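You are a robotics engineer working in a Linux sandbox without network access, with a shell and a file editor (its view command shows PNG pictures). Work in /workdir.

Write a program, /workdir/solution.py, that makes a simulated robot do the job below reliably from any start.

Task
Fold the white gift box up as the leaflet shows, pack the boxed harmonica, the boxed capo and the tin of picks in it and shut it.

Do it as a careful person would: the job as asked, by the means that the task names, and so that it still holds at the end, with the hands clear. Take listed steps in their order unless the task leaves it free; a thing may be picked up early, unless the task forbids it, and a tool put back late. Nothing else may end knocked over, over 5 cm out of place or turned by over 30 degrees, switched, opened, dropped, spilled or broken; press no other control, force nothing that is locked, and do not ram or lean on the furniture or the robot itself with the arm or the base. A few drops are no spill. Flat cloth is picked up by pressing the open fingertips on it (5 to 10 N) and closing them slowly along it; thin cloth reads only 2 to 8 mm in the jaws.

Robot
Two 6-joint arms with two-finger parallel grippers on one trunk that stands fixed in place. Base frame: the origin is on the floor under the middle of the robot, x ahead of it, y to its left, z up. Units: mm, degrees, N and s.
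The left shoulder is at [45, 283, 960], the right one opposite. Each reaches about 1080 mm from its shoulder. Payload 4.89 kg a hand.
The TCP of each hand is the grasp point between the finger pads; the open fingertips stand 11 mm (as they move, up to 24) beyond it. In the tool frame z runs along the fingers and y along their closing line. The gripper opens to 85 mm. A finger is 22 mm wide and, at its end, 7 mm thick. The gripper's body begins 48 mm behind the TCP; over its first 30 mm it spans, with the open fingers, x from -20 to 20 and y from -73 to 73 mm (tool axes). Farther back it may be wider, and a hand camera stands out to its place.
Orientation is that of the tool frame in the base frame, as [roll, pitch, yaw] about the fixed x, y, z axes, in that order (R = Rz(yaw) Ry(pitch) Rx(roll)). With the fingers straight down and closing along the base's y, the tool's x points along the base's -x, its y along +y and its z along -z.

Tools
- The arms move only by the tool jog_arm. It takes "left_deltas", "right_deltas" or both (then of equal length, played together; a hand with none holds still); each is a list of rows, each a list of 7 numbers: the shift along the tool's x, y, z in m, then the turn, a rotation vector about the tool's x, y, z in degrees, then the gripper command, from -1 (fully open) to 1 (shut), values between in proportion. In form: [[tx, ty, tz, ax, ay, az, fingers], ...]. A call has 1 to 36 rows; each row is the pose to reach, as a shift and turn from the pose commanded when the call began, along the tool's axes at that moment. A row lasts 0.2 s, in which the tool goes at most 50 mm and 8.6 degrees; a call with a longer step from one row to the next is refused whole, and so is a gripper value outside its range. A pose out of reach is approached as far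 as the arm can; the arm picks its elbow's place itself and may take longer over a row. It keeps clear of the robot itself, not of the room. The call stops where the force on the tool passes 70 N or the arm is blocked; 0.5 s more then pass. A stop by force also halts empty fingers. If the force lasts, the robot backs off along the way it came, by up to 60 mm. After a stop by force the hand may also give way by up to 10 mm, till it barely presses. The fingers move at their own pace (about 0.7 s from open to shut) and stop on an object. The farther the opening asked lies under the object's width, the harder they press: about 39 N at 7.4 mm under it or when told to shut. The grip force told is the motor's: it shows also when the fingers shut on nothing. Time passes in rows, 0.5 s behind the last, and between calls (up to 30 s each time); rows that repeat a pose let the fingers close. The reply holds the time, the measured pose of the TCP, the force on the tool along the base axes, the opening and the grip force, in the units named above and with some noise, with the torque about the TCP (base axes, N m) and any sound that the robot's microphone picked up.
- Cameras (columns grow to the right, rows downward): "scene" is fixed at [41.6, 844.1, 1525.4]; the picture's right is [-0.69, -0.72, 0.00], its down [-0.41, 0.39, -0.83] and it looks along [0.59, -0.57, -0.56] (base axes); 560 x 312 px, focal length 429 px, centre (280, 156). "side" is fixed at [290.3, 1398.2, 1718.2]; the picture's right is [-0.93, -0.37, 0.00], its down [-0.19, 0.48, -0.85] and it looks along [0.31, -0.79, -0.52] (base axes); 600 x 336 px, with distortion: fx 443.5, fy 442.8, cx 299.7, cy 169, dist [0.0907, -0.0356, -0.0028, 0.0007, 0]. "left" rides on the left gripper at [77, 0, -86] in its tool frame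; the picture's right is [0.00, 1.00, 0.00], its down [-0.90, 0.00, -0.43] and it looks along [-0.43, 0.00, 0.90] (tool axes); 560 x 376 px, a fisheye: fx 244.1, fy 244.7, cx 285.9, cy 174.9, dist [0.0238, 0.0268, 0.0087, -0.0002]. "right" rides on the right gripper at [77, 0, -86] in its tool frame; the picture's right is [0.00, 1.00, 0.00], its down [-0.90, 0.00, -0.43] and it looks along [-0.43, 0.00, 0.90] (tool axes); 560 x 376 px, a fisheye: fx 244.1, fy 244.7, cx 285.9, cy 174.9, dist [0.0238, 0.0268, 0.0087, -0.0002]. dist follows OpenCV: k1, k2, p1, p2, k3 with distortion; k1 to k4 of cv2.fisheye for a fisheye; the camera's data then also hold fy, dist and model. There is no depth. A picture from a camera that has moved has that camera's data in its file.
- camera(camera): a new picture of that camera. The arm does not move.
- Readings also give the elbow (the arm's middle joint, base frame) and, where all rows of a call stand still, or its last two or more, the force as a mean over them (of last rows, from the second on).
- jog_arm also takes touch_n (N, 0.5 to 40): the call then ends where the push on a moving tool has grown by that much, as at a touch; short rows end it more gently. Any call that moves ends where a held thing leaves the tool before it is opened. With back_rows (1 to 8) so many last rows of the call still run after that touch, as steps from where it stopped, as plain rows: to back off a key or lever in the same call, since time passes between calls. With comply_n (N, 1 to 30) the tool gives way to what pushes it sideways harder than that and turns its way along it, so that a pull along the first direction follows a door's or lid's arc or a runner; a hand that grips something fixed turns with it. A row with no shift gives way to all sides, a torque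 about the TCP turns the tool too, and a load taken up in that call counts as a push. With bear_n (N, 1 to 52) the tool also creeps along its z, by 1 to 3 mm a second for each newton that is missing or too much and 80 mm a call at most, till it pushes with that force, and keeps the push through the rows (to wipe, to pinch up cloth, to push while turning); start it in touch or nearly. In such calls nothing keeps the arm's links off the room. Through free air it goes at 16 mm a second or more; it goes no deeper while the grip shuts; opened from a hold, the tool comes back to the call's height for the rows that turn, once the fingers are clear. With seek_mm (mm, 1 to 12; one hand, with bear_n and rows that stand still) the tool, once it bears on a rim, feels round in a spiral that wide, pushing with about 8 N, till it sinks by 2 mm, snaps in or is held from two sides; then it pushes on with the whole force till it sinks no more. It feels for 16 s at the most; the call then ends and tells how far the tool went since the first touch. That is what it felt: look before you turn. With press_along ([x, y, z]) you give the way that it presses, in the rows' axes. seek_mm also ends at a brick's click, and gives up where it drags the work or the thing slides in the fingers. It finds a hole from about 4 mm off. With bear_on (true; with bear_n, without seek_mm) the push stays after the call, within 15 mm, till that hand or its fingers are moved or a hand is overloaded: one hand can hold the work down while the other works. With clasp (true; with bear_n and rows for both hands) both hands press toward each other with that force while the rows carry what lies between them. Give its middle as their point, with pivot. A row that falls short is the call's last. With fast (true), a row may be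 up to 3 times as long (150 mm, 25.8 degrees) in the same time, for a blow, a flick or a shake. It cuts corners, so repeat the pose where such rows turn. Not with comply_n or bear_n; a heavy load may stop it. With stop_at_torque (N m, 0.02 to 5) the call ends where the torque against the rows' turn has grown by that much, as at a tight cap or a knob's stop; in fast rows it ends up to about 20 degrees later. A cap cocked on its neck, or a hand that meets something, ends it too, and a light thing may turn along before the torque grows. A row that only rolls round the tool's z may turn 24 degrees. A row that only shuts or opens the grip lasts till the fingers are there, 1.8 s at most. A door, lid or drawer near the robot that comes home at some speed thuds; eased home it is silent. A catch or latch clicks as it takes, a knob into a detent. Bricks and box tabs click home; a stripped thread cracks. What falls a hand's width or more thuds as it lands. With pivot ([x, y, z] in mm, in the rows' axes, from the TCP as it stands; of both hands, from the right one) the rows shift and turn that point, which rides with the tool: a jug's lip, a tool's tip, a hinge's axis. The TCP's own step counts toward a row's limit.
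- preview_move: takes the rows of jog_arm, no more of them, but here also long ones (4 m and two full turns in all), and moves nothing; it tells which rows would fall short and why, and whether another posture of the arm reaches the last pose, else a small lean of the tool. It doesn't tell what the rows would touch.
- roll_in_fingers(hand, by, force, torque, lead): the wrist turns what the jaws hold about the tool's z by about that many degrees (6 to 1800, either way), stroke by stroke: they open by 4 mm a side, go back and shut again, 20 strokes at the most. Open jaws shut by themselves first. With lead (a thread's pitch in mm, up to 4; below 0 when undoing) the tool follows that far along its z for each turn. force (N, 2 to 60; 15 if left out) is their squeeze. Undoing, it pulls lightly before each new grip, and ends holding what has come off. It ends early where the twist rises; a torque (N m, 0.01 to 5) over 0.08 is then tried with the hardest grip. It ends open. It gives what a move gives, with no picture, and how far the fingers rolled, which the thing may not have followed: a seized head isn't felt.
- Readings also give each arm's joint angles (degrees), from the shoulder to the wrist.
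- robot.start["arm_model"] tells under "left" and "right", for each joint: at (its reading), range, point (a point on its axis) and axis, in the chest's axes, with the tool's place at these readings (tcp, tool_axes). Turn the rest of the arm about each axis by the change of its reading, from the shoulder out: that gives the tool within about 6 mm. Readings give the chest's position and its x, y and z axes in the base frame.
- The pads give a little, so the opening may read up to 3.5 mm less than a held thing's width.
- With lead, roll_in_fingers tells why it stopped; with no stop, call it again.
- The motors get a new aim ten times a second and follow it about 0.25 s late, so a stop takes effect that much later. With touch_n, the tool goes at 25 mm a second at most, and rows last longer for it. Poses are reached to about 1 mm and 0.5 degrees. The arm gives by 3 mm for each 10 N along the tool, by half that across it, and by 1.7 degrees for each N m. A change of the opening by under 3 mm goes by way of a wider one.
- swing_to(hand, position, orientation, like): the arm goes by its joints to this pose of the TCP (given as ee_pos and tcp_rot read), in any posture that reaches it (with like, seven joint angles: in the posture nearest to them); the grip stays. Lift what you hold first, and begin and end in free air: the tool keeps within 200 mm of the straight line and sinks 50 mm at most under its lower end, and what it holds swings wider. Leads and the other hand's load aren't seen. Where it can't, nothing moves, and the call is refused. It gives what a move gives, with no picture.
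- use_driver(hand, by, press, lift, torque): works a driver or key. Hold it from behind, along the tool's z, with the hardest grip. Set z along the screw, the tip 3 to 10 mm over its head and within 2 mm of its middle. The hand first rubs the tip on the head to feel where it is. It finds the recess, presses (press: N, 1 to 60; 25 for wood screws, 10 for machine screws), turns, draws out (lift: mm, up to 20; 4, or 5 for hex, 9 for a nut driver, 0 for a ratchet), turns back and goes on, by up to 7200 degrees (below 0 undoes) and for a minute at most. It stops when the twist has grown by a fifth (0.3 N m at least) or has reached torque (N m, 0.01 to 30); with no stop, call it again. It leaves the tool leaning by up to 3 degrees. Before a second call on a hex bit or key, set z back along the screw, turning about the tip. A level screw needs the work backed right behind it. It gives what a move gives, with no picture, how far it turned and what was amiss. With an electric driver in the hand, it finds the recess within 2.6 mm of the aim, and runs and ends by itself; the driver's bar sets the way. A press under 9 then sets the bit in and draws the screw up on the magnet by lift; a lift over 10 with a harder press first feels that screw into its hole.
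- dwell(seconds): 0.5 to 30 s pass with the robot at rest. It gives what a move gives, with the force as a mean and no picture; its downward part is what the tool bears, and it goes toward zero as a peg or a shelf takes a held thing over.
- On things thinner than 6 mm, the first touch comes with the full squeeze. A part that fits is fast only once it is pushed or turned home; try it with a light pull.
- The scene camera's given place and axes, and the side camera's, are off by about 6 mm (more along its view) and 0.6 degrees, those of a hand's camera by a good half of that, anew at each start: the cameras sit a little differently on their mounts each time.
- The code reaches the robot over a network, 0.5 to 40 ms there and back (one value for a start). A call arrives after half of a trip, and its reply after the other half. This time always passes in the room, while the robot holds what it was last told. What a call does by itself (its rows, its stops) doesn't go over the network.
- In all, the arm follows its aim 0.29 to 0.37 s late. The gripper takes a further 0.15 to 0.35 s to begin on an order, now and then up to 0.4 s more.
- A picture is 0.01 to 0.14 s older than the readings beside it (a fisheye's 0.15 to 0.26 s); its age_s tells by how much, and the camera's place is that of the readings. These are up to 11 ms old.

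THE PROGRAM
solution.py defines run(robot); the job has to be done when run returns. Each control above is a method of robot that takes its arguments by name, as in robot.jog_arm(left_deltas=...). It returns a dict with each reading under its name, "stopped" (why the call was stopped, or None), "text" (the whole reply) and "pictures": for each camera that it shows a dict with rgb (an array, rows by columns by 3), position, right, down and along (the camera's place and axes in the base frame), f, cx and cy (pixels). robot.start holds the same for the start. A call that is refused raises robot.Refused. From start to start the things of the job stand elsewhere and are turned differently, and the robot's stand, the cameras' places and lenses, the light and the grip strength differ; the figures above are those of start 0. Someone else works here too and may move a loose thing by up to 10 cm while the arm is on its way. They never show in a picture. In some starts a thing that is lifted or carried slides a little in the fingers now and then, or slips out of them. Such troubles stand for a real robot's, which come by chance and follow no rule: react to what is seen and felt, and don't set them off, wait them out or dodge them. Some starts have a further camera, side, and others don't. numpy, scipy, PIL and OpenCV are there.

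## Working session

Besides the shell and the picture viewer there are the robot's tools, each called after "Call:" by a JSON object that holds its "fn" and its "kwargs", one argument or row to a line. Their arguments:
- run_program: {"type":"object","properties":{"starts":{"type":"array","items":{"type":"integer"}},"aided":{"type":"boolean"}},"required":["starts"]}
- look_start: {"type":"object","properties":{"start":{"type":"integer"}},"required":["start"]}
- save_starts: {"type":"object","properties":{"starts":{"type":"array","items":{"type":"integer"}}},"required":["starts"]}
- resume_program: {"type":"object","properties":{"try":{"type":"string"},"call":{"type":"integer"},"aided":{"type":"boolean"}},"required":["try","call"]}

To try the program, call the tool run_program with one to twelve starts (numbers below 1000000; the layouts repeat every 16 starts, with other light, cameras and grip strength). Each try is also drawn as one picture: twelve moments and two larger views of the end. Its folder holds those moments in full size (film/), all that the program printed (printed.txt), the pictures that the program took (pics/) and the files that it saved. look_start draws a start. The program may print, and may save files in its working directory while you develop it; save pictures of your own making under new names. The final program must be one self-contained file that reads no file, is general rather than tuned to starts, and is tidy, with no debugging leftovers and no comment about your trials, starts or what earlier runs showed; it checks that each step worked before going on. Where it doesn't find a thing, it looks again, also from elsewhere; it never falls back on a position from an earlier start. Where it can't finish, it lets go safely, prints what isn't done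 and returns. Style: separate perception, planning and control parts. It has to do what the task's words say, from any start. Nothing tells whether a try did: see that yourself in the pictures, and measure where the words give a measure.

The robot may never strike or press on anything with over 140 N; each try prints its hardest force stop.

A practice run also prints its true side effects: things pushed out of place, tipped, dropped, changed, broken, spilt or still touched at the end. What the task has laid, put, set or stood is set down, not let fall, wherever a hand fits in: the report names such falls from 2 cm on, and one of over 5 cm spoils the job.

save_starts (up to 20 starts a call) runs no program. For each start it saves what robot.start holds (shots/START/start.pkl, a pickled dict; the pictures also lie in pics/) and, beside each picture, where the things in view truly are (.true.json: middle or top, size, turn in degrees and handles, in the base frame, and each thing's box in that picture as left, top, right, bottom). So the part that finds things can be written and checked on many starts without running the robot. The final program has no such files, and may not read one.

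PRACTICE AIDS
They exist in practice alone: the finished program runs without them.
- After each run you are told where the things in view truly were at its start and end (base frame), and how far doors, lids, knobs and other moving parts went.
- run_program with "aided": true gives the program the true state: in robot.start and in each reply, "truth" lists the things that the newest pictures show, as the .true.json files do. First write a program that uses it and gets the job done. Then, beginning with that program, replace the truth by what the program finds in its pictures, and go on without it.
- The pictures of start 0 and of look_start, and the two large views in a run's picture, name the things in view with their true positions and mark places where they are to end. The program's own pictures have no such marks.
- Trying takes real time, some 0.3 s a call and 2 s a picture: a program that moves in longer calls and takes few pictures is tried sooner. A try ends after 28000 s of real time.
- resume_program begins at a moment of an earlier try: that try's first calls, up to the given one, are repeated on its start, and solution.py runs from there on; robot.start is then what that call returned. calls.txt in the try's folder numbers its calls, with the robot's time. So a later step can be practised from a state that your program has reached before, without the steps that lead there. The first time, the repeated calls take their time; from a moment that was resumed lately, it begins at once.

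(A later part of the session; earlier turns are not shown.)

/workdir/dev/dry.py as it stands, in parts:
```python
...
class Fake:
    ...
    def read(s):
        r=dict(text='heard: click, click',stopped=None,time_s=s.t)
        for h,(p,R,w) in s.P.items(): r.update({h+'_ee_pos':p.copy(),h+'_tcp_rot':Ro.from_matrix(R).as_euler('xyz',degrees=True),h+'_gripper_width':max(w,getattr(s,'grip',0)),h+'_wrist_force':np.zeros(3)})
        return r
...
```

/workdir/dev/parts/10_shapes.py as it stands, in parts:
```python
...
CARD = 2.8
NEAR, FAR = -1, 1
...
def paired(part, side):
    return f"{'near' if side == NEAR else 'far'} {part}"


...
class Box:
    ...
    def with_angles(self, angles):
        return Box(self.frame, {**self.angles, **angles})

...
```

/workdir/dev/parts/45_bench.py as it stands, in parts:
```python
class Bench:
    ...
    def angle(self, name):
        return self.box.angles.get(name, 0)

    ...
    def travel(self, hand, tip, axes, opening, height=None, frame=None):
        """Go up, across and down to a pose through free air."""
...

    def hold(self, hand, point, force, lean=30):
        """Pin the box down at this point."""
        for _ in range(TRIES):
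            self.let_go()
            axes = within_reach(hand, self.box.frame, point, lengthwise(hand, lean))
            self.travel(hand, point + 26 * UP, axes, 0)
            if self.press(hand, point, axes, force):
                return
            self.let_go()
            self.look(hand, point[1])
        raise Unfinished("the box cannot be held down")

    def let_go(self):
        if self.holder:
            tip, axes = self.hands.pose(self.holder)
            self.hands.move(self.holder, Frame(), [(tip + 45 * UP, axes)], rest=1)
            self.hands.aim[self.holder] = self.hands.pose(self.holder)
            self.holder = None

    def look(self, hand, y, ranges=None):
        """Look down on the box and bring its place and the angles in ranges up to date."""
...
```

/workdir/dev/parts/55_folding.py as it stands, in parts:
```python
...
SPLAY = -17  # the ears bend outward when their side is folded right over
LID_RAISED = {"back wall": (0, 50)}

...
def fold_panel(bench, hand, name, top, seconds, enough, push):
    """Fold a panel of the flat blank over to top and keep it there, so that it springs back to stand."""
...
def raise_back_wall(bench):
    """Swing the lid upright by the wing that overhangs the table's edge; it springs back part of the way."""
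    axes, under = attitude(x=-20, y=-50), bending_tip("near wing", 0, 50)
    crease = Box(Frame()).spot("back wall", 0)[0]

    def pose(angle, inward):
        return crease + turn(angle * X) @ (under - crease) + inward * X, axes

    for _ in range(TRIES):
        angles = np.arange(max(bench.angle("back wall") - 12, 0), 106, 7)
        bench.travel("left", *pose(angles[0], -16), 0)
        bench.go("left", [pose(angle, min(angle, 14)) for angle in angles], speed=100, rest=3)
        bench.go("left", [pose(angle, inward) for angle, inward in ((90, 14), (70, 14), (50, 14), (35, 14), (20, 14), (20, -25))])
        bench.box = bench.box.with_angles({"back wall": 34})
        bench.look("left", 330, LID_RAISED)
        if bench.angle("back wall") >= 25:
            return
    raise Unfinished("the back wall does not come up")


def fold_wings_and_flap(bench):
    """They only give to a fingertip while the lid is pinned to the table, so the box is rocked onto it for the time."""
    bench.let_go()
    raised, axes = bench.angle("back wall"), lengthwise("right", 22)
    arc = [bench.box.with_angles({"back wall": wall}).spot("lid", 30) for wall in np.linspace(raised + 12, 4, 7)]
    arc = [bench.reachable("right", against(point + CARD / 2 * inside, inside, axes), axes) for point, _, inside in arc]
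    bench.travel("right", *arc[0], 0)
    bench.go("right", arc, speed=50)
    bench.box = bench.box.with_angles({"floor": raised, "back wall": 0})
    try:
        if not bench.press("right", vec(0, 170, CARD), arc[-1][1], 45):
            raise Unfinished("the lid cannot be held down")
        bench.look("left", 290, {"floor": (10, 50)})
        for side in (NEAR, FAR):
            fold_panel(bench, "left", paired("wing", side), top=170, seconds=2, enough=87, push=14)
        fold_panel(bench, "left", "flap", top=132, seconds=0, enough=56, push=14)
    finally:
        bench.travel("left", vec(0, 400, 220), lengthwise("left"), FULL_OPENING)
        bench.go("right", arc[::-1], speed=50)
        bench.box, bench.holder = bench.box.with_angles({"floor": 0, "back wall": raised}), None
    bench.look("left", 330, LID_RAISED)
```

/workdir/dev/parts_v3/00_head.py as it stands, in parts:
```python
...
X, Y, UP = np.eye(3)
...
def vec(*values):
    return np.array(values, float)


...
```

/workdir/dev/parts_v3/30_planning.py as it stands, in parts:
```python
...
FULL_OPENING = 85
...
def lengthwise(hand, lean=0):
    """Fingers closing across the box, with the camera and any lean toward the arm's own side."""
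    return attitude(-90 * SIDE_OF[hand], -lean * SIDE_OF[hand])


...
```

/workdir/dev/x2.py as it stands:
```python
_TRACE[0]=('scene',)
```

```bash
cd /workdir
sed -E 's/ (ns|fs|fw|wt|iw|nfe|ffe|nbe|fbe)=-?[0-9]+(\/-?[0-9?]+)?//g' runs/075_start1004/log.txt | sed -e ':a;N;$!ba;s/\n      T/ ‖/g' | sed -E 's/\.0([],)])/\1/g; s/stopped in row [0-9]+ \((left|right) hand\)://; s/  +/ /g' | cut -c1-150 | awk 'NR<=16 || /LOOK/ || NR>=46'; sed -E 's/  +/ /g' runs/075_start1004/log.txt | grep -o "fw=[0-9]*" | sort | uniq -c | head
```

```text
== 6 the back wall
 #163 420.9 l [-134.2 235.9 -12.7] F[ 0.2 0.2 -0.9] w0 ‖ ([670, -79, 741], 0)
 #165 425.3 l [-106.3 65.4 150.5] F[ 0.5 1.1 -0.3] w0 ‖ bw=90 nw=3 l=16 ([670, -79, 741], -1)
 #167 427.6 l [-143.7 232.6 36. ] F[ 0.3 0.1 -0.3] w0 ‖ bw=31 ([670, -79, 741], -1)
 #169 431.8 l [ 0.3 328.6 176.5] F[0.1 0.5 0. ] w85 ‖ bw=31 ([670, -79, 741], -1)
LOOK #171 (670.5 -78.3 -0.6) err(0.5 0.7 0.4) 213/0.68 bw=32/31
== 7 the wings and the flap
 #172 433.3 r [ -0.5 -25.9 40.6] F[ 0.4 0.1 -0.2] w0 ‖ bw=31 ([670, -79, 741], -1)
 #174 435.9 r [ -1.1 133.8 57.4] F[-1.1 -0.4 -0.1] w0 ‖ bw=31 ([670, -79, 741], -1)
 #176 438.3 r [ 2.8 180.1 12.7] F[-0.8 0.1 0.1] w0 ‖ bw=26 ([670, -71, 777], -1)
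 #178 439.7 r [ 1. 174.8 6.7] F[ 0.1 -1.3 0.4] w0 TOUCH ‖ bw=25 ([670, -70, 779], -1)
 #180 443.7 r [ 1.2 175.1 5.9] F[-10.7 -5.2 39.7] w0 ‖ bw=25 ([670, -70, 779], -1)
 #182 445.1 l [ -3.7 287.8 167.1] F[ 0.1 -0.5 -0.4] w85 ‖ bw=25 ([670, -70, 779], -1)
LOOK #184 (670.2 -79.4 -0.6) err(0.2 -9.4 0.4) 166/0.61 FLOOR=8/? bw=0/25
 #185 449.5 l [-133.9 238.7 -13. ] F[ 0.5 -0.2 0.2] w0 ‖ bw=25 ([670, -70, 779], -1)
 #187 454.7 l [-53.6 235.5 10.7] F[-1.9 -1.1 2.9] w0 ‖ bw=25 nw=168 ([670, -70, 779], -1)
LOOK #194 (671.4 -79.2 -0.5) err(1.4 -9.2 0.5) 160/0.61 FLOOR=7/? bw=0/25 nw=101/96
LOOK #226 (672.4 -79.1 -0.3) err(0.4 -9.1 -0.3) 157/0.55 FLOOR=7/? bw=0/25 nw=101/96
 #247 514.9 l [ -0.2 349.6 28.6] F[-0.9 12.7 5.8] w0 ‖ bw=25 nw=96 f=40 ([672, -70, 779], 0)
 #249 516.3 l [ -0.2 344.6 33.8] F[-0.6 11.2 8. ] w0 ‖ bw=25 nw=96 f=49 ([672, -70, 779], 0)
 #251 517.4 l [ -0.5 366.7 9.1] F[ 0.3 -0.1 -0.2] w0 ‖ bw=25 nw=96 f=21 ([672, -70, 779], 0)
 #253 522.0 l [ 0.6 292.9 31.1] F[-1.1 1.3 1.8] w0 ‖ bw=25 nw=96 f=128 ([672, -70, 779], 0)
 #255 524.0 l [ -0.9 335.9 29.5] F[ 0.2 -0.8 -0.6] w0 ‖ bw=25 nw=96 f=67 ([672, -70, 779], 0)
 #257 526.2 l [ -0.9 230.9 157.1] F[-0.1 -0.4 0.1] w85 ‖ bw=25 nw=96 f=67 ([672, -70, 779], 0)
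LOOK #259 (673.2 -78.7 -0.2) err(1.2 -8.7 -0.2) 211/0.63 FLOOR=7/? bw=0/25 f=71/67 nw=97/96
 #260 528.8 l [ 1.6 398.6 223.8] F[-0.5 0.8 0.3] w85 ‖ bw=25 nw=96 f=67 ([672, -70, 779], 0)
 #262 531.2 r [ 0.2 136.8 32.7] F[ 0.8 0.9 -0.4] w0 ‖ bw=25 nw=96 f=67 ([672, -79, 741], 0)
 #264 533.6 l [ -2.1 331.8 186.7] F[ 0.1 -0.1 -0. ] w85 ‖ bw=25 nw=96 f=67 ([672, -79, 741], 0)
LOOK #266 (673.1 -79.6 -0.3) err(1.1 -0.6 -0.3) 210/0.68 bw=25/25 f=70/67 nw=99/96
      1 fw=12
      1 fw=164
      2 fw=20
      1 fw=25
      1 fw=32
      1 fw=39
      1 fw=4
      1 fw=46
      1 fw=8
      8 fw=90
```

View /workdir/runs/075_start1004/film.png

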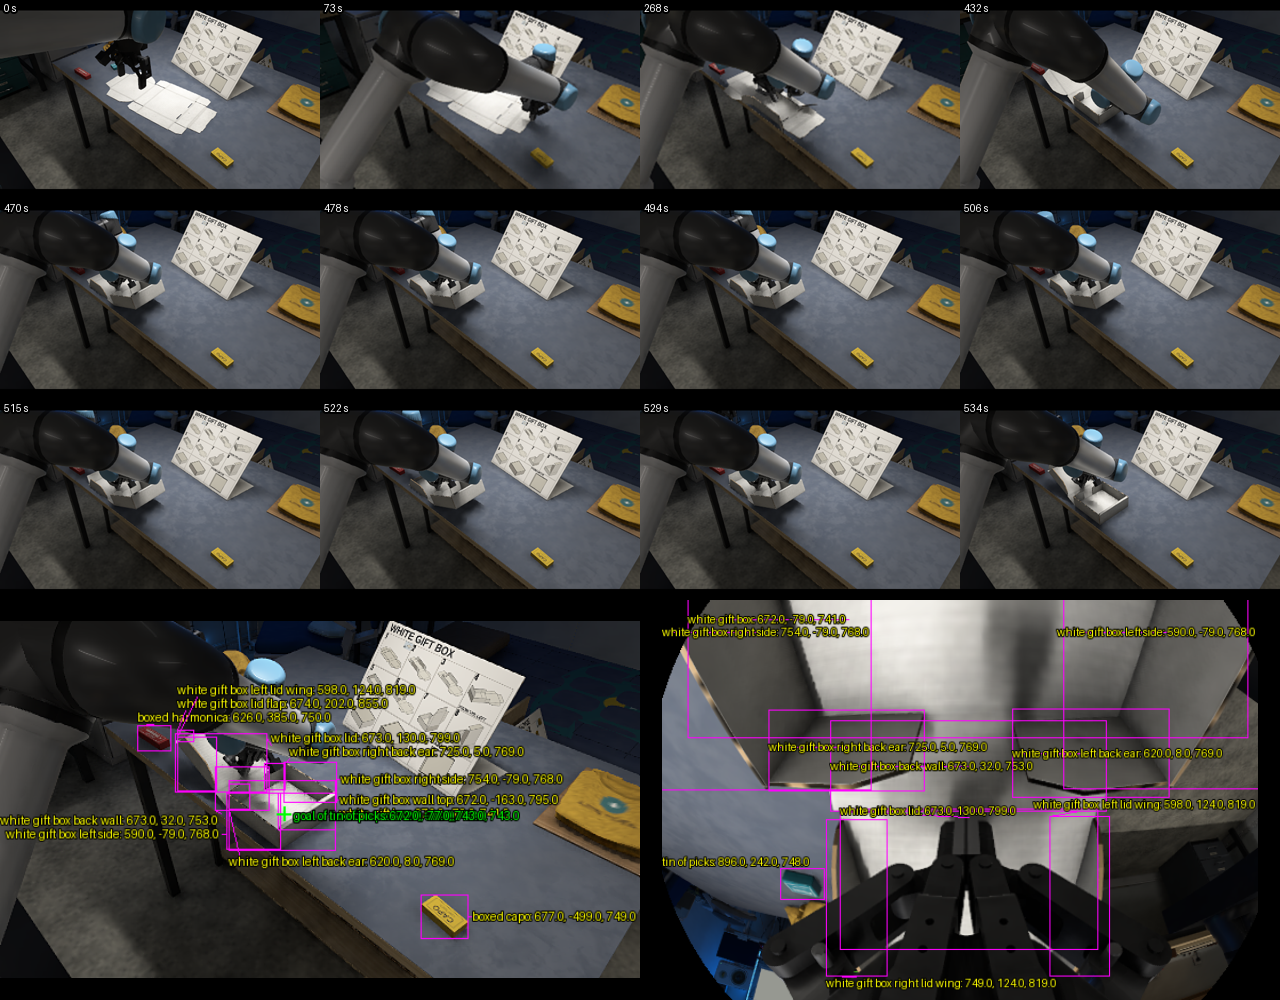

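```bash
cd /workdir && cp dev/parts_v3/45_bench.py dev/parts/45_bench.py && python3 - <<'E'
p='dev/parts/45_bench.py'; s=open(p).read()
s=s.replace('def hold(self, hand, point, force, lean=30):','def hold(self, hand, point, force, lean=30, above=26):')
s=s.replace('self.travel(hand, point + 26 * UP, axes, 0)','self.travel(hand, point + above * UP, axes, 0)')
s=s.replace('def let_go(self):','def let_go(self, rise=45, speed=200):')
s=s.replace('[(tip + 45 * UP, axes)], rest=1)','[(tip + rise * UP, axes)], speed=speed, rest=1)')
open(p,'w').write(s)
p='dev/parts/55_folding.py'; s=open(p).read()
a=s.index('def fold_wings_and_flap')
s=s[:a]+'''def fold_wings_and_flap(bench):
    """They only give to a fingertip while the lid is pinned to the table, which rocks the front of the box up."""
    bench.hold("right", vec(0, 170, CARD), 45, lean=22, above=80)
    bench.box = bench.box.with_angles({"floor": bench.angle("back wall") - SAG, "back wall": 0})
    bench.look("left", 290)
    for side in (NEAR, FAR):
        fold_panel(bench, "left", paired("wing", side), top=170, seconds=2, enough=87, push=14)
    fold_panel(bench, "left", "flap", top=132, seconds=0, enough=56, push=14)
    bench.travel("left", vec(0, 330, 200), lengthwise("left"), FULL_OPENING)
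    bench.let_go(rise=110, speed=50)
    bench.box = bench.box.with_angles({"floor": 0, "back wall": bench.angle("floor")})
    bench.look("left", 330, LID_RAISED)


'''
s=s.replace('''LID_RAISED = {''','''SAG = 6  # the back wall's crease gives under the weight of the box
LID_RAISED = {''')
s=s.replace('''{"back wall": 34})
        bench.look("left", 330, LID_RAISED)
        if bench.angle("back wall") >= 25:''','''{"back wall": 31})
        bench.look("left", 330, LID_RAISED)
        if bench.angle("back wall") >= 25:''')
open(p,'w').write(s)
E
sed -n '/^class Fit/,/^def fit_edges/p' dev/parts/20_seeing.py; dev/b 070_start1004,070_start1057 6 9
cat > dev/k <<'E'
#!/bin/bash
# k RUN : looks of steps 6+ only
for d in /workdir/runs/$1*; do echo "${d##*/} $(cat $d/printed.txt | cut -c1-150)"; sed -n '/^== 6/,$p' $d/log.txt | grep -E "^(==|LOOK)|limit|Unfinished" | sed -E 's/ (ns|fs|wt|iw|nfe|ffe|nbe|fbe)=[-0-9]+\/[-0-9?]+//g; s/^LOOK #[0-9]+ \([^)]*\)//' | cut -c1-130; done
E
chmod +x dev/k
```

```text
class Fit:
    """A box as fitted, the number of rim points that it meets, and their share of those in view."""

    box: Box
    met: int
    share: float

    @property
    def is_good(self):
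        return self.met >= 70 and self.share >= 0.45


def fit_edges(pictures, model, spread, reaches, names=PANELS):
resume /workdir/runs/070_start1004 step 6 call 162
resume /workdir/runs/070_start1057 step 6 call 146
```

Call:
{"fn": "resume_program", "kwargs": {
  "try": "070_start1057",
  "call": 146,
  "aided": true
}}

```text
start 1057: the program ran to its end; ended at 718 s after 142 calls; force stops 0; side effects: none; picture: runs/076_start1057/film.png
truly, at the start (base frame, mm): white gift box middle [846.0, -147.0, 741.0], turned 13.0 degrees; boxed harmonica middle [789.0, 303.0, 750.0], turned 168.0 degrees; white gift box inside top [846.0, -146.0, 743.0], turned 13.0 degrees; boxed capo middle [898.0, -417.0, 749.0], turned -103.0 degrees; tin of picks middle [912.0, 454.0, 748.0], turned -70.0 degrees; white gift box left side middle [741.0, -172.0, 741.0], turned to -0.0 degrees (shut 90.0, open 0.0); white gift box left front ear middle [766.0, -282.0, 741.0], turned to -0.0 degrees (shut 90.0, open 0.0); white gift box left back ear middle [715.0, -62.0, 741.0], turned to 0.0 degrees (shut 90.0, open 0.0); white gift box front wall middle [872.0, -258.0, 741.0], turned to -0.0 degrees (shut 90.0, open 0.0); white gift box wall top middle [879.0, -287.0, 741.0], turned to -0.0 degrees (shut 90.0, open 0.0); white gift box back wall middle [820.0, -37.0, 741.0], turned to -0.0 degrees (shut 90.0, open 0.0); white gift box inner wall middle [885.0, -316.0, 741.0], turned to -0.0 degrees (shut 90.0, open 0.0); white gift box left lid wing middle [700.0, 49.0, 741.0], turned to 0.0 degrees (shut 90.0, open 0.0); white gift box lid middle [796.0, 68.0, 741.0], turned to -0.0 degrees (shut 90.0, open 0.0); white gift box right side middle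 [951.0, -123.0, 741.0], turned to -0.0 degrees (shut 90.0, open 0.0)
truly, at the end (base frame, mm): white gift box middle [822.0, -77.0, 741.0], turned -1.0 degrees; boxed harmonica middle [793.0, -79.0, 753.0], turned 178.0 degrees; white gift box inside top [822.0, -75.0, 743.0], turned -1.0 degrees; boxed capo middle [846.0, -106.0, 752.0], turned -1.0 degrees; tin of picks middle [843.0, -33.0, 751.0], turned 179.0 degrees; white gift box wall top middle [821.0, -160.0, 795.0], turned to 78.3 degrees (shut 90.0, open 0.0); white gift box left front ear middle [768.0, -159.0, 768.0], turned to 89.6 degrees (shut 90.0, open 0.0); white gift box front wall middle [820.0, -163.0, 768.0], turned to 89.6 degrees (shut 90.0, open 0.0); white gift box inner wall middle [821.0, -156.0, 770.0], turned to 100.8 degrees (shut 90.0, open 0.0); white gift box lid flap middle [821.0, -152.0, 766.0], turned to 85.3 degrees (shut 90.0, open 0.0); white gift box right front ear middle [873.0, -161.0, 768.0], turned to 89.6 degrees (shut 90.0, open 0.0); white gift box lid middle [823.0, -70.0, 791.0], turned to 94.5 degrees (shut 90.0, open 0.0); white gift box left side middle [741.0, -75.0, 768.0], turned to 89.7 degrees (shut 90.0, open 0.0); white gift box left lid wing middle [747.0, -71.0, 771.0], turned to 93.9 degrees (shut 90.0, open 0.0); white gift box right lid wing middle [898.0, -74.0, 771.0], turned to 93.6 degrees (shut 90.0, open 0.0); white gift box left back ear middle [772.0, 8.0, 768.0], turned to 89.6 degrees (shut 90.0, open 0.0)
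truly, parts that move: white gift box left side turns from 90 (shut) to 0 (open) degrees: -0 at the start, -0 to 148.8 on the way, 89.7 at the end; white gift box left front ear turns from 90 (shut) to 0 (open) degrees: -0 at the start, -37.1 to 156 on the way, 89.6 at the end; white gift box left back ear turns from 90 (shut) to 0 (open) degrees: 0 at the start, -37 to 155.8 on the way, 89.6 at the end; white gift box front wall turns from 90 (shut) to 0 (open) degrees: -0 at the start, -0.1 to 90.7 on the way, 89.6 at the end; white gift box wall top turns from 90 (shut) to 0 (open) degrees: -0 at the start, -0 to 80.2 on the way, 78.3 at the end; white gift box back wall turns from 90 (shut) to 0 (open) degrees: -0 at the start, -0 to 90.5 on the way, 87.8 at the end; white gift box inner wall turns from 90 (shut) to 0 (open) degrees: -0 at the start, -0 to 121.8 on the way, 100.8 at the end; white gift box left lid wing turns from 90 (shut) to 0 (open) degrees: 0 at the start, -0.2 to 165.5 on the way, 93.9 at the end
OK 6:417s 7:523s 8:610s 9:715s
```

```bash
cd /workdir && dev/k 076
```

```text
076_start1057 OK 6:417s 7:523s 8:610s 9:715s
== 6 the back wall
 err(0.5 0.7 0.2) 190/0.64 bw=32/31 fw=90/90
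== 7 the wings and the flap
 err(-0.0 -9.1 -0.0) 195/0.83 FLOOR=27/? bw=0/26 fw=90/0
 err(0.2 -8.6 -0.0) 221/0.82 FLOOR=27/? bw=0/26 fw=90/0 nw=93/94
 err(0.4 -8.2 0.2) 227/0.74 FLOOR=28/? bw=0/26 fw=94/94 nw=93/94
 err(-0.1 -9.1 0.2) 262/0.76 FLOOR=28/? bw=0/26 f=69/67 fw=93/94 nw=93/94
 err(1.0 0.1 0.5) 254/0.72 bw=24/24 f=69/67 fw=95/94 nw=94/94
== 8 packing
 err(0.1 -0.7 0.1) 554/0.74 bw=24/? f=68/67 fw=97/94 nw=94/94
 err(0.5 -0.1 0.1) 504/0.71 bw=24/? f=68/67 fw=97/94 nw=95/94
 err(0.5 -0.5 0.1) 487/0.68 bw=24/? f=68/67 fw=97/94 nw=96/94
 err(0.5 -0.3 0.1) 485/0.67 bw=24/24 f=68/67 fw=98/94 nw=97/94
== 9 shutting the lid
 err(0.5 -0.4 0.0) 469/0.67 bw=24/? f=68/67 fw=98/94 nw=98/94
 err(0.4 1.0 -0.4) 439/0.77 bw=90/? f=88/85 fw=98/94 l=94/94 nw=98/94
```

```bash
cd /workdir && dev/b 99
```

```text
(no output)
```

Call:
{"fn": "run_program", "kwargs": {
  "starts": [1003,1008,1043,1017,1038,1091,1048,1011,1090,1056,1063,1069],
  "aided": true
}}

```text
start 1003: the program ran to its end; ended at 726 s after 294 calls; force stops 0; side effects: none; picture: runs/077_start1003/film.png
truly, at the start (base frame, mm): white gift box middle [780.0, -125.0, 741.0], turned 13.0 degrees; boxed harmonica middle [863.0, 390.0, 750.0], turned -107.0 degrees; white gift box inside top [780.0, -124.0, 743.0], turned 13.0 degrees; boxed capo middle [783.0, -374.0, 749.0], turned -16.0 degrees; tin of picks middle [667.0, 381.0, 748.0], turned 171.0 degrees; white gift box left side middle [675.0, -151.0, 741.0], turned to -0.0 degrees (shut 90.0, open 0.0); white gift box left front ear middle [701.0, -260.0, 741.0], turned to -0.0 degrees (shut 90.0, open 0.0); white gift box left back ear middle [649.0, -41.0, 741.0], turned to 0.0 degrees (shut 90.0, open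 0.0); white gift box front wall middle [806.0, -235.0, 741.0], turned to -0.0 degrees (shut 90.0, open 0.0); white gift box wall top middle [813.0, -265.0, 741.0], turned to -0.0 degrees (shut 90.0, open 0.0); white gift box back wall middle [753.0, -15.0, 741.0], turned to -0.0 degrees (shut 90.0, open 0.0); white gift box inner wall middle [820.0, -293.0, 741.0], turned to -0.0 degrees (shut 90.0, open 0.0); white gift box lid flap middle [704.0, 190.0, 741.0], turned to -0.0 degrees (shut 90.0, open 0.0); white gift box left lid wing middle [633.0, 70.0, 741.0], turned to 0.0 degrees (shut 90.0, open 0.0); white gift box right side middle [885.0, -100.0, 741.0], turned to -0.0 degrees (shut 90.0, open 0.0); white gift box lid middle [728.0, 90.0, 741.0], turned to 0.0 degrees (shut 90.0, open 0.0)
truly, at the end (base frame, mm): white gift box middle [731.0, -78.0, 741.0], turned 0.0 degrees; boxed harmonica middle [705.0, -81.0, 753.0], turned 179.0 degrees; white gift box inside top [731.0, -77.0, 743.0], turned 0.0 degrees; boxed capo middle [758.0, -105.0, 752.0], turned 0.0 degrees; tin of picks middle [750.0, -37.0, 751.0], turned 90.0 degrees; white gift box wall top middle [731.0, -162.0, 795.0], turned to 77.0 degrees (shut 90.0, open 0.0); white gift box front wall middle [731.0, -165.0, 768.0], turned to 89.6 degrees (shut 90.0, open 0.0); white gift box inner wall middle [731.0, -158.0, 770.0], turned to 102.0 degrees (shut 90.0, open 0.0); white gift box lid flap middle [731.0, -153.0, 769.0], turned to 86.3 degrees (shut 90.0, open 0.0); white gift box left front ear middle [679.0, -162.0, 768.0], turned to 89.6 degrees (shut 90.0, open 0.0); white gift box right front ear middle [783.0, -162.0, 768.0], turned to 89.6 degrees (shut 90.0, open 0.0);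 white gift box lid middle [731.0, -71.0, 793.0], turned to 93.6 degrees (shut 90.0, open 0.0); white gift box left lid wing middle [655.0, -74.0, 772.0], turned to 92.2 degrees (shut 90.0, open 0.0); white gift box left side middle [649.0, -78.0, 768.0], turned to 89.6 degrees (shut 90.0, open 0.0); white gift box right lid wing middle [808.0, -74.0, 772.0], turned to 91.0 degrees (shut 90.0, open 0.0); white gift box right side middle [813.0, -78.0, 768.0], turned to 89.6 degrees (shut 90.0, open 0.0)
truly, parts that move: white gift box left side turns from 90 (shut) to 0 (open) degrees: -0 at the start, -0 to 146.8 on the way, 89.6 at the end; white gift box left front ear turns from 90 (shut) to 0 (open) degrees: -0 at the start, -28.3 to 154.8 on the way, 89.6 at the end; white gift box left back ear turns from 90 (shut) to 0 (open) degrees: 0 at the start, -28.3 to 162.3 on the way, 89.5 at the end; white gift box front wall turns from 90 (shut) to 0 (open) degrees: -0 at the start, -0.1 to 90.5 on the way, 89.6 at the end; white gift box wall top turns from 90 (shut) to 0 (open) degrees: -0 at the start, -0 to 80.4 on the way, 77 at the end; white gift box back wall turns from 90 (shut) to 0 (open) degrees: -0 at the start, -0 to 90.5 on the way, 87.7 at the end; white gift box inner wall turns from 90 (shut) to 0 (open) degrees: -0 at the start, -0 to 124.2 on the way, 102 at the end; white gift box lid flap turns from 90 (shut) to 0 (open) degrees: -0 at the start, -0 to 129.9 on the way, 86.3 at the end
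OK 0:25s 1:94s 2:263s 3:296s 4:362s 5:410s 6:425s 7:532s 8:618s 9:722s

start 1008: the program ran to its end; ended at 735 s after 294 calls; force stops 0; side effects: none; picture: runs/077_start1008/film.png
truly, at the start (base frame, mm): white gift box middle [833.0, -120.0, 741.0], turned 37.0 degrees; boxed harmonica middle [766.0, 389.0, 750.0], turned 127.0 degrees; white gift box inside top [832.0, -118.0, 743.0], turned 37.0 degrees; boxed capo middle [803.0, -343.0, 749.0], turned -118.0 degrees; tin of picks middle [919.0, 384.0, 748.0], turned 149.0 degrees; white gift box lid flap middle [637.0, 139.0, 741.0], turned to -0.0 degrees (shut 90.0, open 0.0); white gift box left back ear middle [679.0, -95.0, 741.0], turned to 0.0 degrees (shut 90.0, open 0.0); white gift box left side middle [747.0, -185.0, 741.0], turned to -0.0 degrees (shut 90.0, open 0.0); white gift box lid middle [700.0, 57.0, 741.0], turned to -0.0 degrees (shut 90.0, open 0.0); white gift box left lid wing middle [620.0, 1.0, 741.0], turned to 0.0 degrees (shut 90.0, open 0.0); white gift box right lid wing middle [775.0, 119.0, 741.0], turned to 0.0 degrees (shut 90.0, open 0.0); white gift box left front ear middle [815.0, -274.0, 741.0], turned to -0.0 degrees (shut 90.0, open 0.0); white gift box back wall middle [765.0, -29.0, 741.0], turned to -0.0 degrees (shut 90.0, open 0.0)
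truly, at the end (base frame, mm): white gift box middle [776.0, -76.0, 741.0], turned -1.0 degrees; boxed harmonica middle [749.0, -73.0, 753.0], turned -1.0 degrees; white gift box inside top [776.0, -74.0, 743.0], turned -1.0 degrees; boxed capo middle [803.0, -105.0, 752.0], turned -1.0 degrees; tin of picks middle [798.0, -28.0, 751.0], turned 179.0 degrees; white gift box wall top middle [774.0, -159.0, 795.0], turned to 78.8 degrees (shut 90.0, open 0.0); white gift box left front ear middle [722.0, -158.0, 768.0], turned to 89.6 degrees (shut 90.0, open 0.0); white gift box front wall middle [774.0, -163.0, 768.0], turned to 89.6 degrees (shut 90.0, open 0.0); white gift box inner wall middle [774.0, -155.0, 770.0], turned to 100.3 degrees (shut 90.0, open 0.0); white gift box lid flap middle [775.0, -151.0, 766.0], turned to 86.5 degrees (shut 90.0, open 0.0); white gift box right front ear middle [827.0, -160.0, 768.0], turned to 89.6 degrees (shut 90.0, open 0.0); white gift box lid middle [776.0, -70.0, 791.0], turned to 93.5 degrees (shut 90.0, open 0.0); white gift box left lid wing middle [702.0, -71.0, 771.0], turned to 98.1 degrees (shut 90.0, open 0.0); white gift box left side middle [694.0, -74.0, 768.0], turned to 89.6 degrees (shut 90.0, open 0.0); white gift box right lid wing middle [852.0, -74.0, 770.0], turned to 94.1 degrees (shut 90.0, open 0.0); white gift box right side middle [858.0, -77.0, 768.0], turned to 89.6 degrees (shut 90.0, open 0.0)
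truly, parts that move: white gift box lid flap turns from 90 (shut) to 0 (open) degrees: -0 at the start, -0 to 131.4 on the way, 86.5 at the end; white gift box left back ear turns from 90 (shut) to 0 (open) degrees: 0 at the start, -40.6 to 157.3 on the way, 89.5 at the end; white gift box left side turns from 90 (shut) to 0 (open) degrees: -0 at the start, -0 to 149.7 on the way, 89.6 at the end; white gift box lid turns from 90 (shut) to 0 (open) degrees: -0 at the start, -0.6 to 93.5 on the way, 93.5 at the end; white gift box left lid wing turns from 90 (shut) to 0 (open) degrees: 0 at the start, -0.3 to 172 on the way, 98.1 at the end; white gift box right lid wing turns from 90 (shut) to 0 (open) degrees: 0 at the start, 0 to 165.4 on the way, 94.1 at the end; white gift box left front ear turns from 90 (shut) to 0 (open) degrees: -0 at the start, -40.6 to 156.9 on the way, 89.6 at the end; white gift box back wall turns from 90 (shut) to 0 (open) degrees: -0 at the start, -0 to 90.5 on the way, 88.8 at the end
OK 0:30s 1:100s 2:268s 3:301s 4:370s 5:417s 6:432s 7:537s 8:626s 9:731s

start 1043: the program ran to its end; ended at 746 s after 296 calls; force stops 0; side effects: none; picture: runs/077_start1043/film.png
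truly, at the start (base frame, mm): white gift box middle [755.0, -102.0, 741.0], turned 2.0 degrees; boxed harmonica middle [786.0, 318.0, 750.0], turned -90.0 degrees; white gift box inside top [755.0, -100.0, 743.0], turned 2.0 degrees; boxed capo middle [643.0, -340.0, 749.0], turned 12.0 degrees; tin of picks middle [680.0, 300.0, 748.0], turned 13.0 degrees; white gift box left front ear middle [650.0, -217.0, 741.0], turned to -0.0 degrees (shut 90.0, open 0.0); white gift box left side middle [647.0, -105.0, 741.0], turned to -0.0 degrees (shut 90.0, open 0.0); white gift box left lid wing middle [651.0, 120.0, 741.0], turned to 0.0 degrees (shut 90.0, open 0.0); white gift box left back ear middle [644.0, 8.0, 741.0], turned to 0.0 degrees (shut 90.0, open 0.0); white gift box front wall middle [758.0, -215.0, 741.0], turned to -0.0 degrees (shut 90.0, open 0.0); white gift box wall top middle [759.0, -245.0, 741.0], turned to -0.0 degrees (shut 90.0, open 0.0); white gift box inner wall middle [760.0, -274.0, 741.0], turned to -0.0 degrees (shut 90.0, open 0.0); white gift box lid flap middle [746.0, 223.0, 741.0], turned to -0.0 degrees (shut 90.0, open 0.0); white gift box lid middle [749.0, 119.0, 741.0], turned to 0.0 degrees (shut 90.0, open 0.0); white gift box back wall middle [752.0, 11.0, 741.0], turned to -0.0 degrees (shut 90.0, open 0.0); white gift box right front ear middle [866.0, -211.0, 741.0], turned to -0.0 degrees (shut 90.0, open 0.0)
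truly, at the end (base frame, mm): white gift box middle [677.0, -55.0, 741.0], turned 0.0 degrees; boxed harmonica middle [648.0, -55.0, 753.0], turned 179.0 degrees; white gift box inside top [677.0, -53.0, 743.0], turned 0.0 degrees; boxed capo middle [702.0, -82.0, 752.0], turned 0.0 degrees; tin of picks middle [694.0, -9.0, 751.0], turned -90.0 degrees; white gift box wall top middle [676.0, -138.0, 795.0], turned to 79.2 degrees (shut 90.0, open 0.0); white gift box front wall middle [676.0, -141.0, 768.0], turned to 89.6 degrees (shut 90.0, open 0.0); white gift box inner wall middle [676.0, -134.0, 770.0], turned to 99.8 degrees (shut 90.0, open 0.0); white gift box left front ear middle [624.0, -138.0, 768.0], turned to 89.6 degrees (shut 90.0, open 0.0); white gift box right front ear middle [729.0, -138.0, 768.0], turned to 89.6 degrees (shut 90.0, open 0.0); white gift box lid flap middle [676.0, -130.0, 766.0], turned to 87.0 degrees (shut 90.0, open 0.0); white gift box lid middle [677.0, -49.0, 791.0], turned to 93.1 degrees (shut 90.0, open 0.0); white gift box left lid wing middle [601.0, -51.0, 771.0], turned to 95.1 degrees (shut 90.0, open 0.0); white gift box right lid wing middle [752.0, -52.0, 771.0], turned to 95.0 degrees (shut 90.0, open 0.0); white gift box left side middle [595.0, -54.0, 768.0], turned to 89.5 degrees (shut 90.0, open 0.0); white gift box right side middle [758.0, -55.0, 768.0], turned to 89.5 degrees (shut 90.0, open 0.0)
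truly, parts that move: white gift box left front ear turns from 90 (shut) to 0 (open) degrees: -0 at the start, -42.4 to 156.9 on the way, 89.6 at the end; white gift box left side turns from 90 (shut) to 0 (open) degrees: -0 at the start, -0 to 150.1 on the way, 89.5 at the end; white gift box left lid wing turns from 90 (shut) to 0 (open) degrees: 0 at the start, 0 to 167.2 on the way, 95.1 at the end; white gift box left back ear turns from 90 (shut) to 0 (open) degrees: 0 at the start, -42.4 to 160.4 on the way, 89.6 at the end; white gift box front wall turns from 90 (shut) to 0 (open) degrees: -0 at the start, -0.1 to 90.5 on the way, 89.6 at the end; white gift box wall top turns from 90 (shut) to 0 (open) degrees: -0 at the start, -0 to 81.3 on the way, 79.2 at the end; white gift box inner wall turns from 90 (shut) to 0 (open) degrees: -0 at the start, -0 to 124.6 on the way, 99.8 at the end; white gift box lid flap turns from 90 (shut) to 0 (open) degrees: -0 at the start, -0 to 129.7 on the way, 87 at the end
OK 0:26s 1:101s 2:271s 3:305s 4:374s 5:423s 6:438s 7:546s 8:636s 9:742s

start 1017: the program ran to its end; ended at 711 s after 274 calls; force stops 0; side effects: none; picture: runs/077_start1017/film.png
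truly, at the start (base frame, mm): white gift box middle [833.0, -132.0, 741.0], turned 30.0 degrees; boxed harmonica middle [859.0, 341.0, 750.0], turned -8.0 degrees; white gift box inside top [832.0, -130.0, 743.0], turned 30.0 degrees; boxed capo middle [858.0, -412.0, 749.0], turned 130.0 degrees; tin of picks middle [937.0, 338.0, 748.0], turned -2.0 degrees; white gift box left back ear middle [683.0, -88.0, 741.0], turned to 0.0 degrees (shut 90.0, open 0.0); white gift box left side middle [739.0, -186.0, 741.0], turned to -0.0 degrees (shut 90.0, open 0.0); white gift box left lid wing middle [636.0, 14.0, 741.0], turned to 0.0 degrees (shut 90.0, open 0.0); white gift box left front ear middle [795.0, -283.0, 741.0], turned to -0.0 degrees (shut 90.0, open 0.0); white gift box back wall middle [776.0, -34.0, 741.0], turned to -0.0 degrees (shut 90.0, open 0.0)
truly, at the end (base frame, mm): white gift box middle [774.0, -75.0, 741.0], turned -1.0 degrees; boxed harmonica middle [744.0, -79.0, 753.0], turned -3.0 degrees; white gift box inside top [774.0, -73.0, 743.0], turned -1.0 degrees; boxed capo middle [798.0, -103.0, 752.0], turned 179.0 degrees; tin of picks middle [794.0, -32.0, 751.0], turned -91.0 degrees; white gift box wall top middle [773.0, -159.0, 795.0], turned to 78.7 degrees (shut 90.0, open 0.0); white gift box left front ear middle [721.0, -158.0, 768.0], turned to 89.6 degrees (shut 90.0, open 0.0); white gift box front wall middle [773.0, -162.0, 768.0], turned to 89.6 degrees (shut 90.0, open 0.0); white gift box inner wall middle [773.0, -155.0, 770.0], turned to 100.4 degrees (shut 90.0, open 0.0); white gift box lid flap middle [773.0, -151.0, 766.0], turned to 86.2 degrees (shut 90.0, open 0.0); white gift box right front ear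 middle [825.0, -159.0, 768.0], turned to 89.6 degrees (shut 90.0, open 0.0); white gift box lid middle [775.0, -69.0, 791.0], turned to 93.7 degrees (shut 90.0, open 0.0); white gift box left lid wing middle [699.0, -70.0, 771.0], turned to 94.4 degrees (shut 90.0, open 0.0); white gift box left side middle [693.0, -74.0, 768.0], turned to 89.6 degrees (shut 90.0, open 0.0); white gift box right lid wing middle [850.0, -73.0, 771.0], turned to 93.9 degrees (shut 90.0, open 0.0); white gift box right side middle [856.0, -76.0, 768.0], turned to 89.6 degrees (shut 90.0, open 0.0)
truly, parts that move: white gift box left back ear turns from 90 (shut) to 0 (open) degrees: 0 at the start, -39.7 to 156.7 on the way, 89.5 at the end; white gift box left side turns from 90 (shut) to 0 (open) degrees: -0 at the start, -0 to 149.5 on the way, 89.6 at the end; white gift box left lid wing turns from 90 (shut) to 0 (open) degrees: 0 at the start, -0.4 to 166.1 on the way, 94.4 at the end; white gift box left front ear turns from 90 (shut) to 0 (open) degrees: -0 at the start, -39.8 to 151.9 on the way, 89.6 at the end; white gift box back wall turns from 90 (shut) to 0 (open) degrees: -0 at the start, -0 to 90.5 on the way, 88.5 at the end; white gift box front wall turns from 90 (shut) to 0 (open) degrees: -0 at the start, -0.1 to 90.5 on the way, 89.6 at the end; white gift box lid flap turns from 90 (shut) to 0 (open) degrees: -0 at the start, -0 to 128.6 on the way, 86.2 at the end; white gift box wall top turns from 90 (shut) to 0 (open) degrees: -0 at the start, -0 to 80.9 on the way, 78.7 at the end
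OK 0:27s 1:68s 2:240s 3:274s 4:342s 5:390s 6:406s 7:514s 8:601s 9:708s

start 1038: the program ran to its end; ended at 722 s after 280 calls; force stops 0; side effects: none; picture: runs/077_start1038/film.png
truly, at the start (base frame, mm): white gift box middle [800.0, -102.0, 741.0], turned 16.0 degrees; boxed harmonica middle [987.0, 381.0, 750.0], turned 101.0 degrees; white gift box inside top [799.0, -100.0, 743.0], turned 16.0 degrees; boxed capo middle [697.0, -381.0, 749.0], turned -71.0 degrees; tin of picks middle [855.0, 390.0, 748.0], turned 78.0 degrees; white gift box lid flap middle [711.0, 210.0, 741.0], turned to -0.0 degrees (shut 90.0, open 0.0); white gift box lid middle [739.0, 111.0, 741.0], turned to 0.0 degrees (shut 90.0, open 0.0); white gift box left lid wing middle [645.0, 88.0, 741.0], turned to 0.0 degrees (shut 90.0, open 0.0); white gift box left front ear middle [727.0, -240.0, 741.0], turned to -0.0 degrees (shut 90.0, open 0.0); white gift box right lid wing middle [832.0, 141.0, 741.0], turned to 0.0 degrees (shut 90.0, open 0.0); white gift box left side middle [696.0, -132.0, 741.0], turned to -0.0 degrees (shut 90.0, open 0.0); white gift box back wall middle [769.0, 7.0, 741.0], turned to -0.0 degrees (shut 90.0, open 0.0); white gift box left back ear middle [665.0, -23.0, 741.0], turned to 0.0 degrees (shut 90.0, open 0.0); white gift box front wall middle [831.0, -211.0, 741.0], turned to -0.0 degrees (shut 90.0, open 0.0); white gift box wall top middle [839.0, -240.0, 741.0], turned to -0.0 degrees (shut 90.0, open 0.0); white gift box inner wall middle [847.0, -268.0, 741.0], turned to -0.0 degrees (shut 90.0, open 0.0)
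truly, at the end (base frame, mm): white gift box middle [728.0, -76.0, 741.0], turned 0.0 degrees; boxed harmonica middle [698.0, -77.0, 753.0], turned -1.0 degrees; white gift box inside top [728.0, -74.0, 743.0], turned 0.0 degrees; boxed capo middle [752.0, -102.0, 752.0], turned 0.0 degrees; tin of picks middle [748.0, -30.0, 751.0], turned 0.0 degrees; white gift box wall top middle [728.0, -159.0, 795.0], turned to 78.3 degrees (shut 90.0, open 0.0); white gift box front wall middle [728.0, -163.0, 768.0], turned to 89.6 degrees (shut 90.0, open 0.0); white gift box inner wall middle [728.0, -156.0, 770.0], turned to 100.7 degrees (shut 90.0, open 0.0); white gift box left front ear middle [675.0, -159.0, 768.0], turned to 89.6 degrees (shut 90.0, open 0.0); white gift box lid flap middle [728.0, -152.0, 766.0], turned to 86.9 degrees (shut 90.0, open 0.0); white gift box right front ear middle [780.0, -159.0, 768.0], turned to 89.6 degrees (shut 90.0, open 0.0); white gift box lid middle [728.0, -70.0, 791.0], turned to 93.2 degrees (shut 90.0, open 0.0); white gift box left lid wing middle [652.0, -73.0, 770.0], turned to 94.3 degrees (shut 90.0, open 0.0); white gift box left side middle [646.0, -76.0, 768.0], turned to 89.5 degrees (shut 90.0, open 0.0); white gift box right lid wing middle [803.0, -73.0, 771.0], turned to 95.6 degrees (shut 90.0, open 0.0); white gift box right side middle [810.0, -76.0, 768.0], turned to 89.5 degrees (shut 90.0, open 0.0)
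truly, parts that move: white gift box lid flap turns from 90 (shut) to 0 (open) degrees: -0 at the start, -0 to 129.4 on the way, 86.9 at the end; white gift box lid turns from 90 (shut) to 0 (open) degrees: 0 at the start, -0.5 to 93.2 on the way, 93.2 at the end; white gift box left lid wing turns from 90 (shut) to 0 (open) degrees: 0 at the start, 0 to 165.8 on the way, 94.3 at the end; white gift box left front ear turns from 90 (shut) to 0 (open) degrees: -0 at the start, -53 to 157.4 on the way, 89.6 at the end; white gift box right lid wing turns from 90 (shut) to 0 (open) degrees: 0 at the start, 0 to 168 on the way, 95.6 at the end; white gift box left side turns from 90 (shut) to 0 (open) degrees: -0 at the start, -0 to 153 on the way, 89.5 at the end; white gift box back wall turns from 90 (shut) to 0 (open) degrees: -0 at the start, -0 to 90.5 on the way, 89.1 at the end; white gift box left back ear turns from 90 (shut) to 0 (open) degrees: 0 at the start, -53 to 157.6 on the way, 89.6 at the end
OK 0:26s 1:75s 2:245s 3:278s 4:348s 5:397s 6:412s 7:521s 8:612s 9:718s

start 1091: the program ran to its end; ended at 748 s after 310 calls; force stops 0; side effects: none; picture: runs/077_start1091/film.png
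truly, at the start (base frame, mm): white gift box middle [755.0, -102.0, 741.0], turned 2.0 degrees; boxed harmonica middle [786.0, 318.0, 750.0], turned -90.0 degrees; white gift box inside top [755.0, -100.0, 743.0], turned 2.0 degrees; boxed capo middle [643.0, -340.0, 749.0], turned 12.0 degrees; tin of picks middle [680.0, 300.0, 748.0], turned 13.0 degrees; white gift box lid flap middle [746.0, 223.0, 741.0], turned to -0.0 degrees (shut 90.0, open 0.0); white gift box left front ear middle [650.0, -217.0, 741.0], turned to -0.0 degrees (shut 90.0, open 0.0); white gift box left side middle [647.0, -105.0, 741.0], turned to -0.0 degrees (shut 90.0, open 0.0); white gift box left lid wing middle [651.0, 120.0, 741.0], turned to 0.0 degrees (shut 90.0, open 0.0); white gift box lid middle [749.0, 119.0, 741.0], turned to 0.0 degrees (shut 90.0, open 0.0); yellow t-shirt middle [950.0, 494.0, 775.0], its own corners (two of the hem, then the upper outer ends) [[945.0, 413.0, 742.0], [927.0, 489.0, 741.0], [1048.0, 510.0, 741.0], [877.0, 433.0, 743.0]], the middle of its top edge [1002.0, 586.0, 742.0], 17% lying open; white gift box right lid wing middle [846.0, 125.0, 741.0], turned to 0.0 degrees (shut 90.0, open 0.0); white gift box left back ear middle [644.0, 8.0, 741.0], turned to 0.0 degrees (shut 90.0, open 0.0); white gift box front wall middle [758.0, -215.0, 741.0], turned to -0.0 degrees (shut 90.0, open 0.0); white gift box wall top middle [759.0, -245.0, 741.0], turned to -0.0 degrees (shut 90.0, open 0.0); white gift box inner wall middle [760.0, -274.0, 741.0], turned to -0.0 degrees (shut 90.0, open 0.0)
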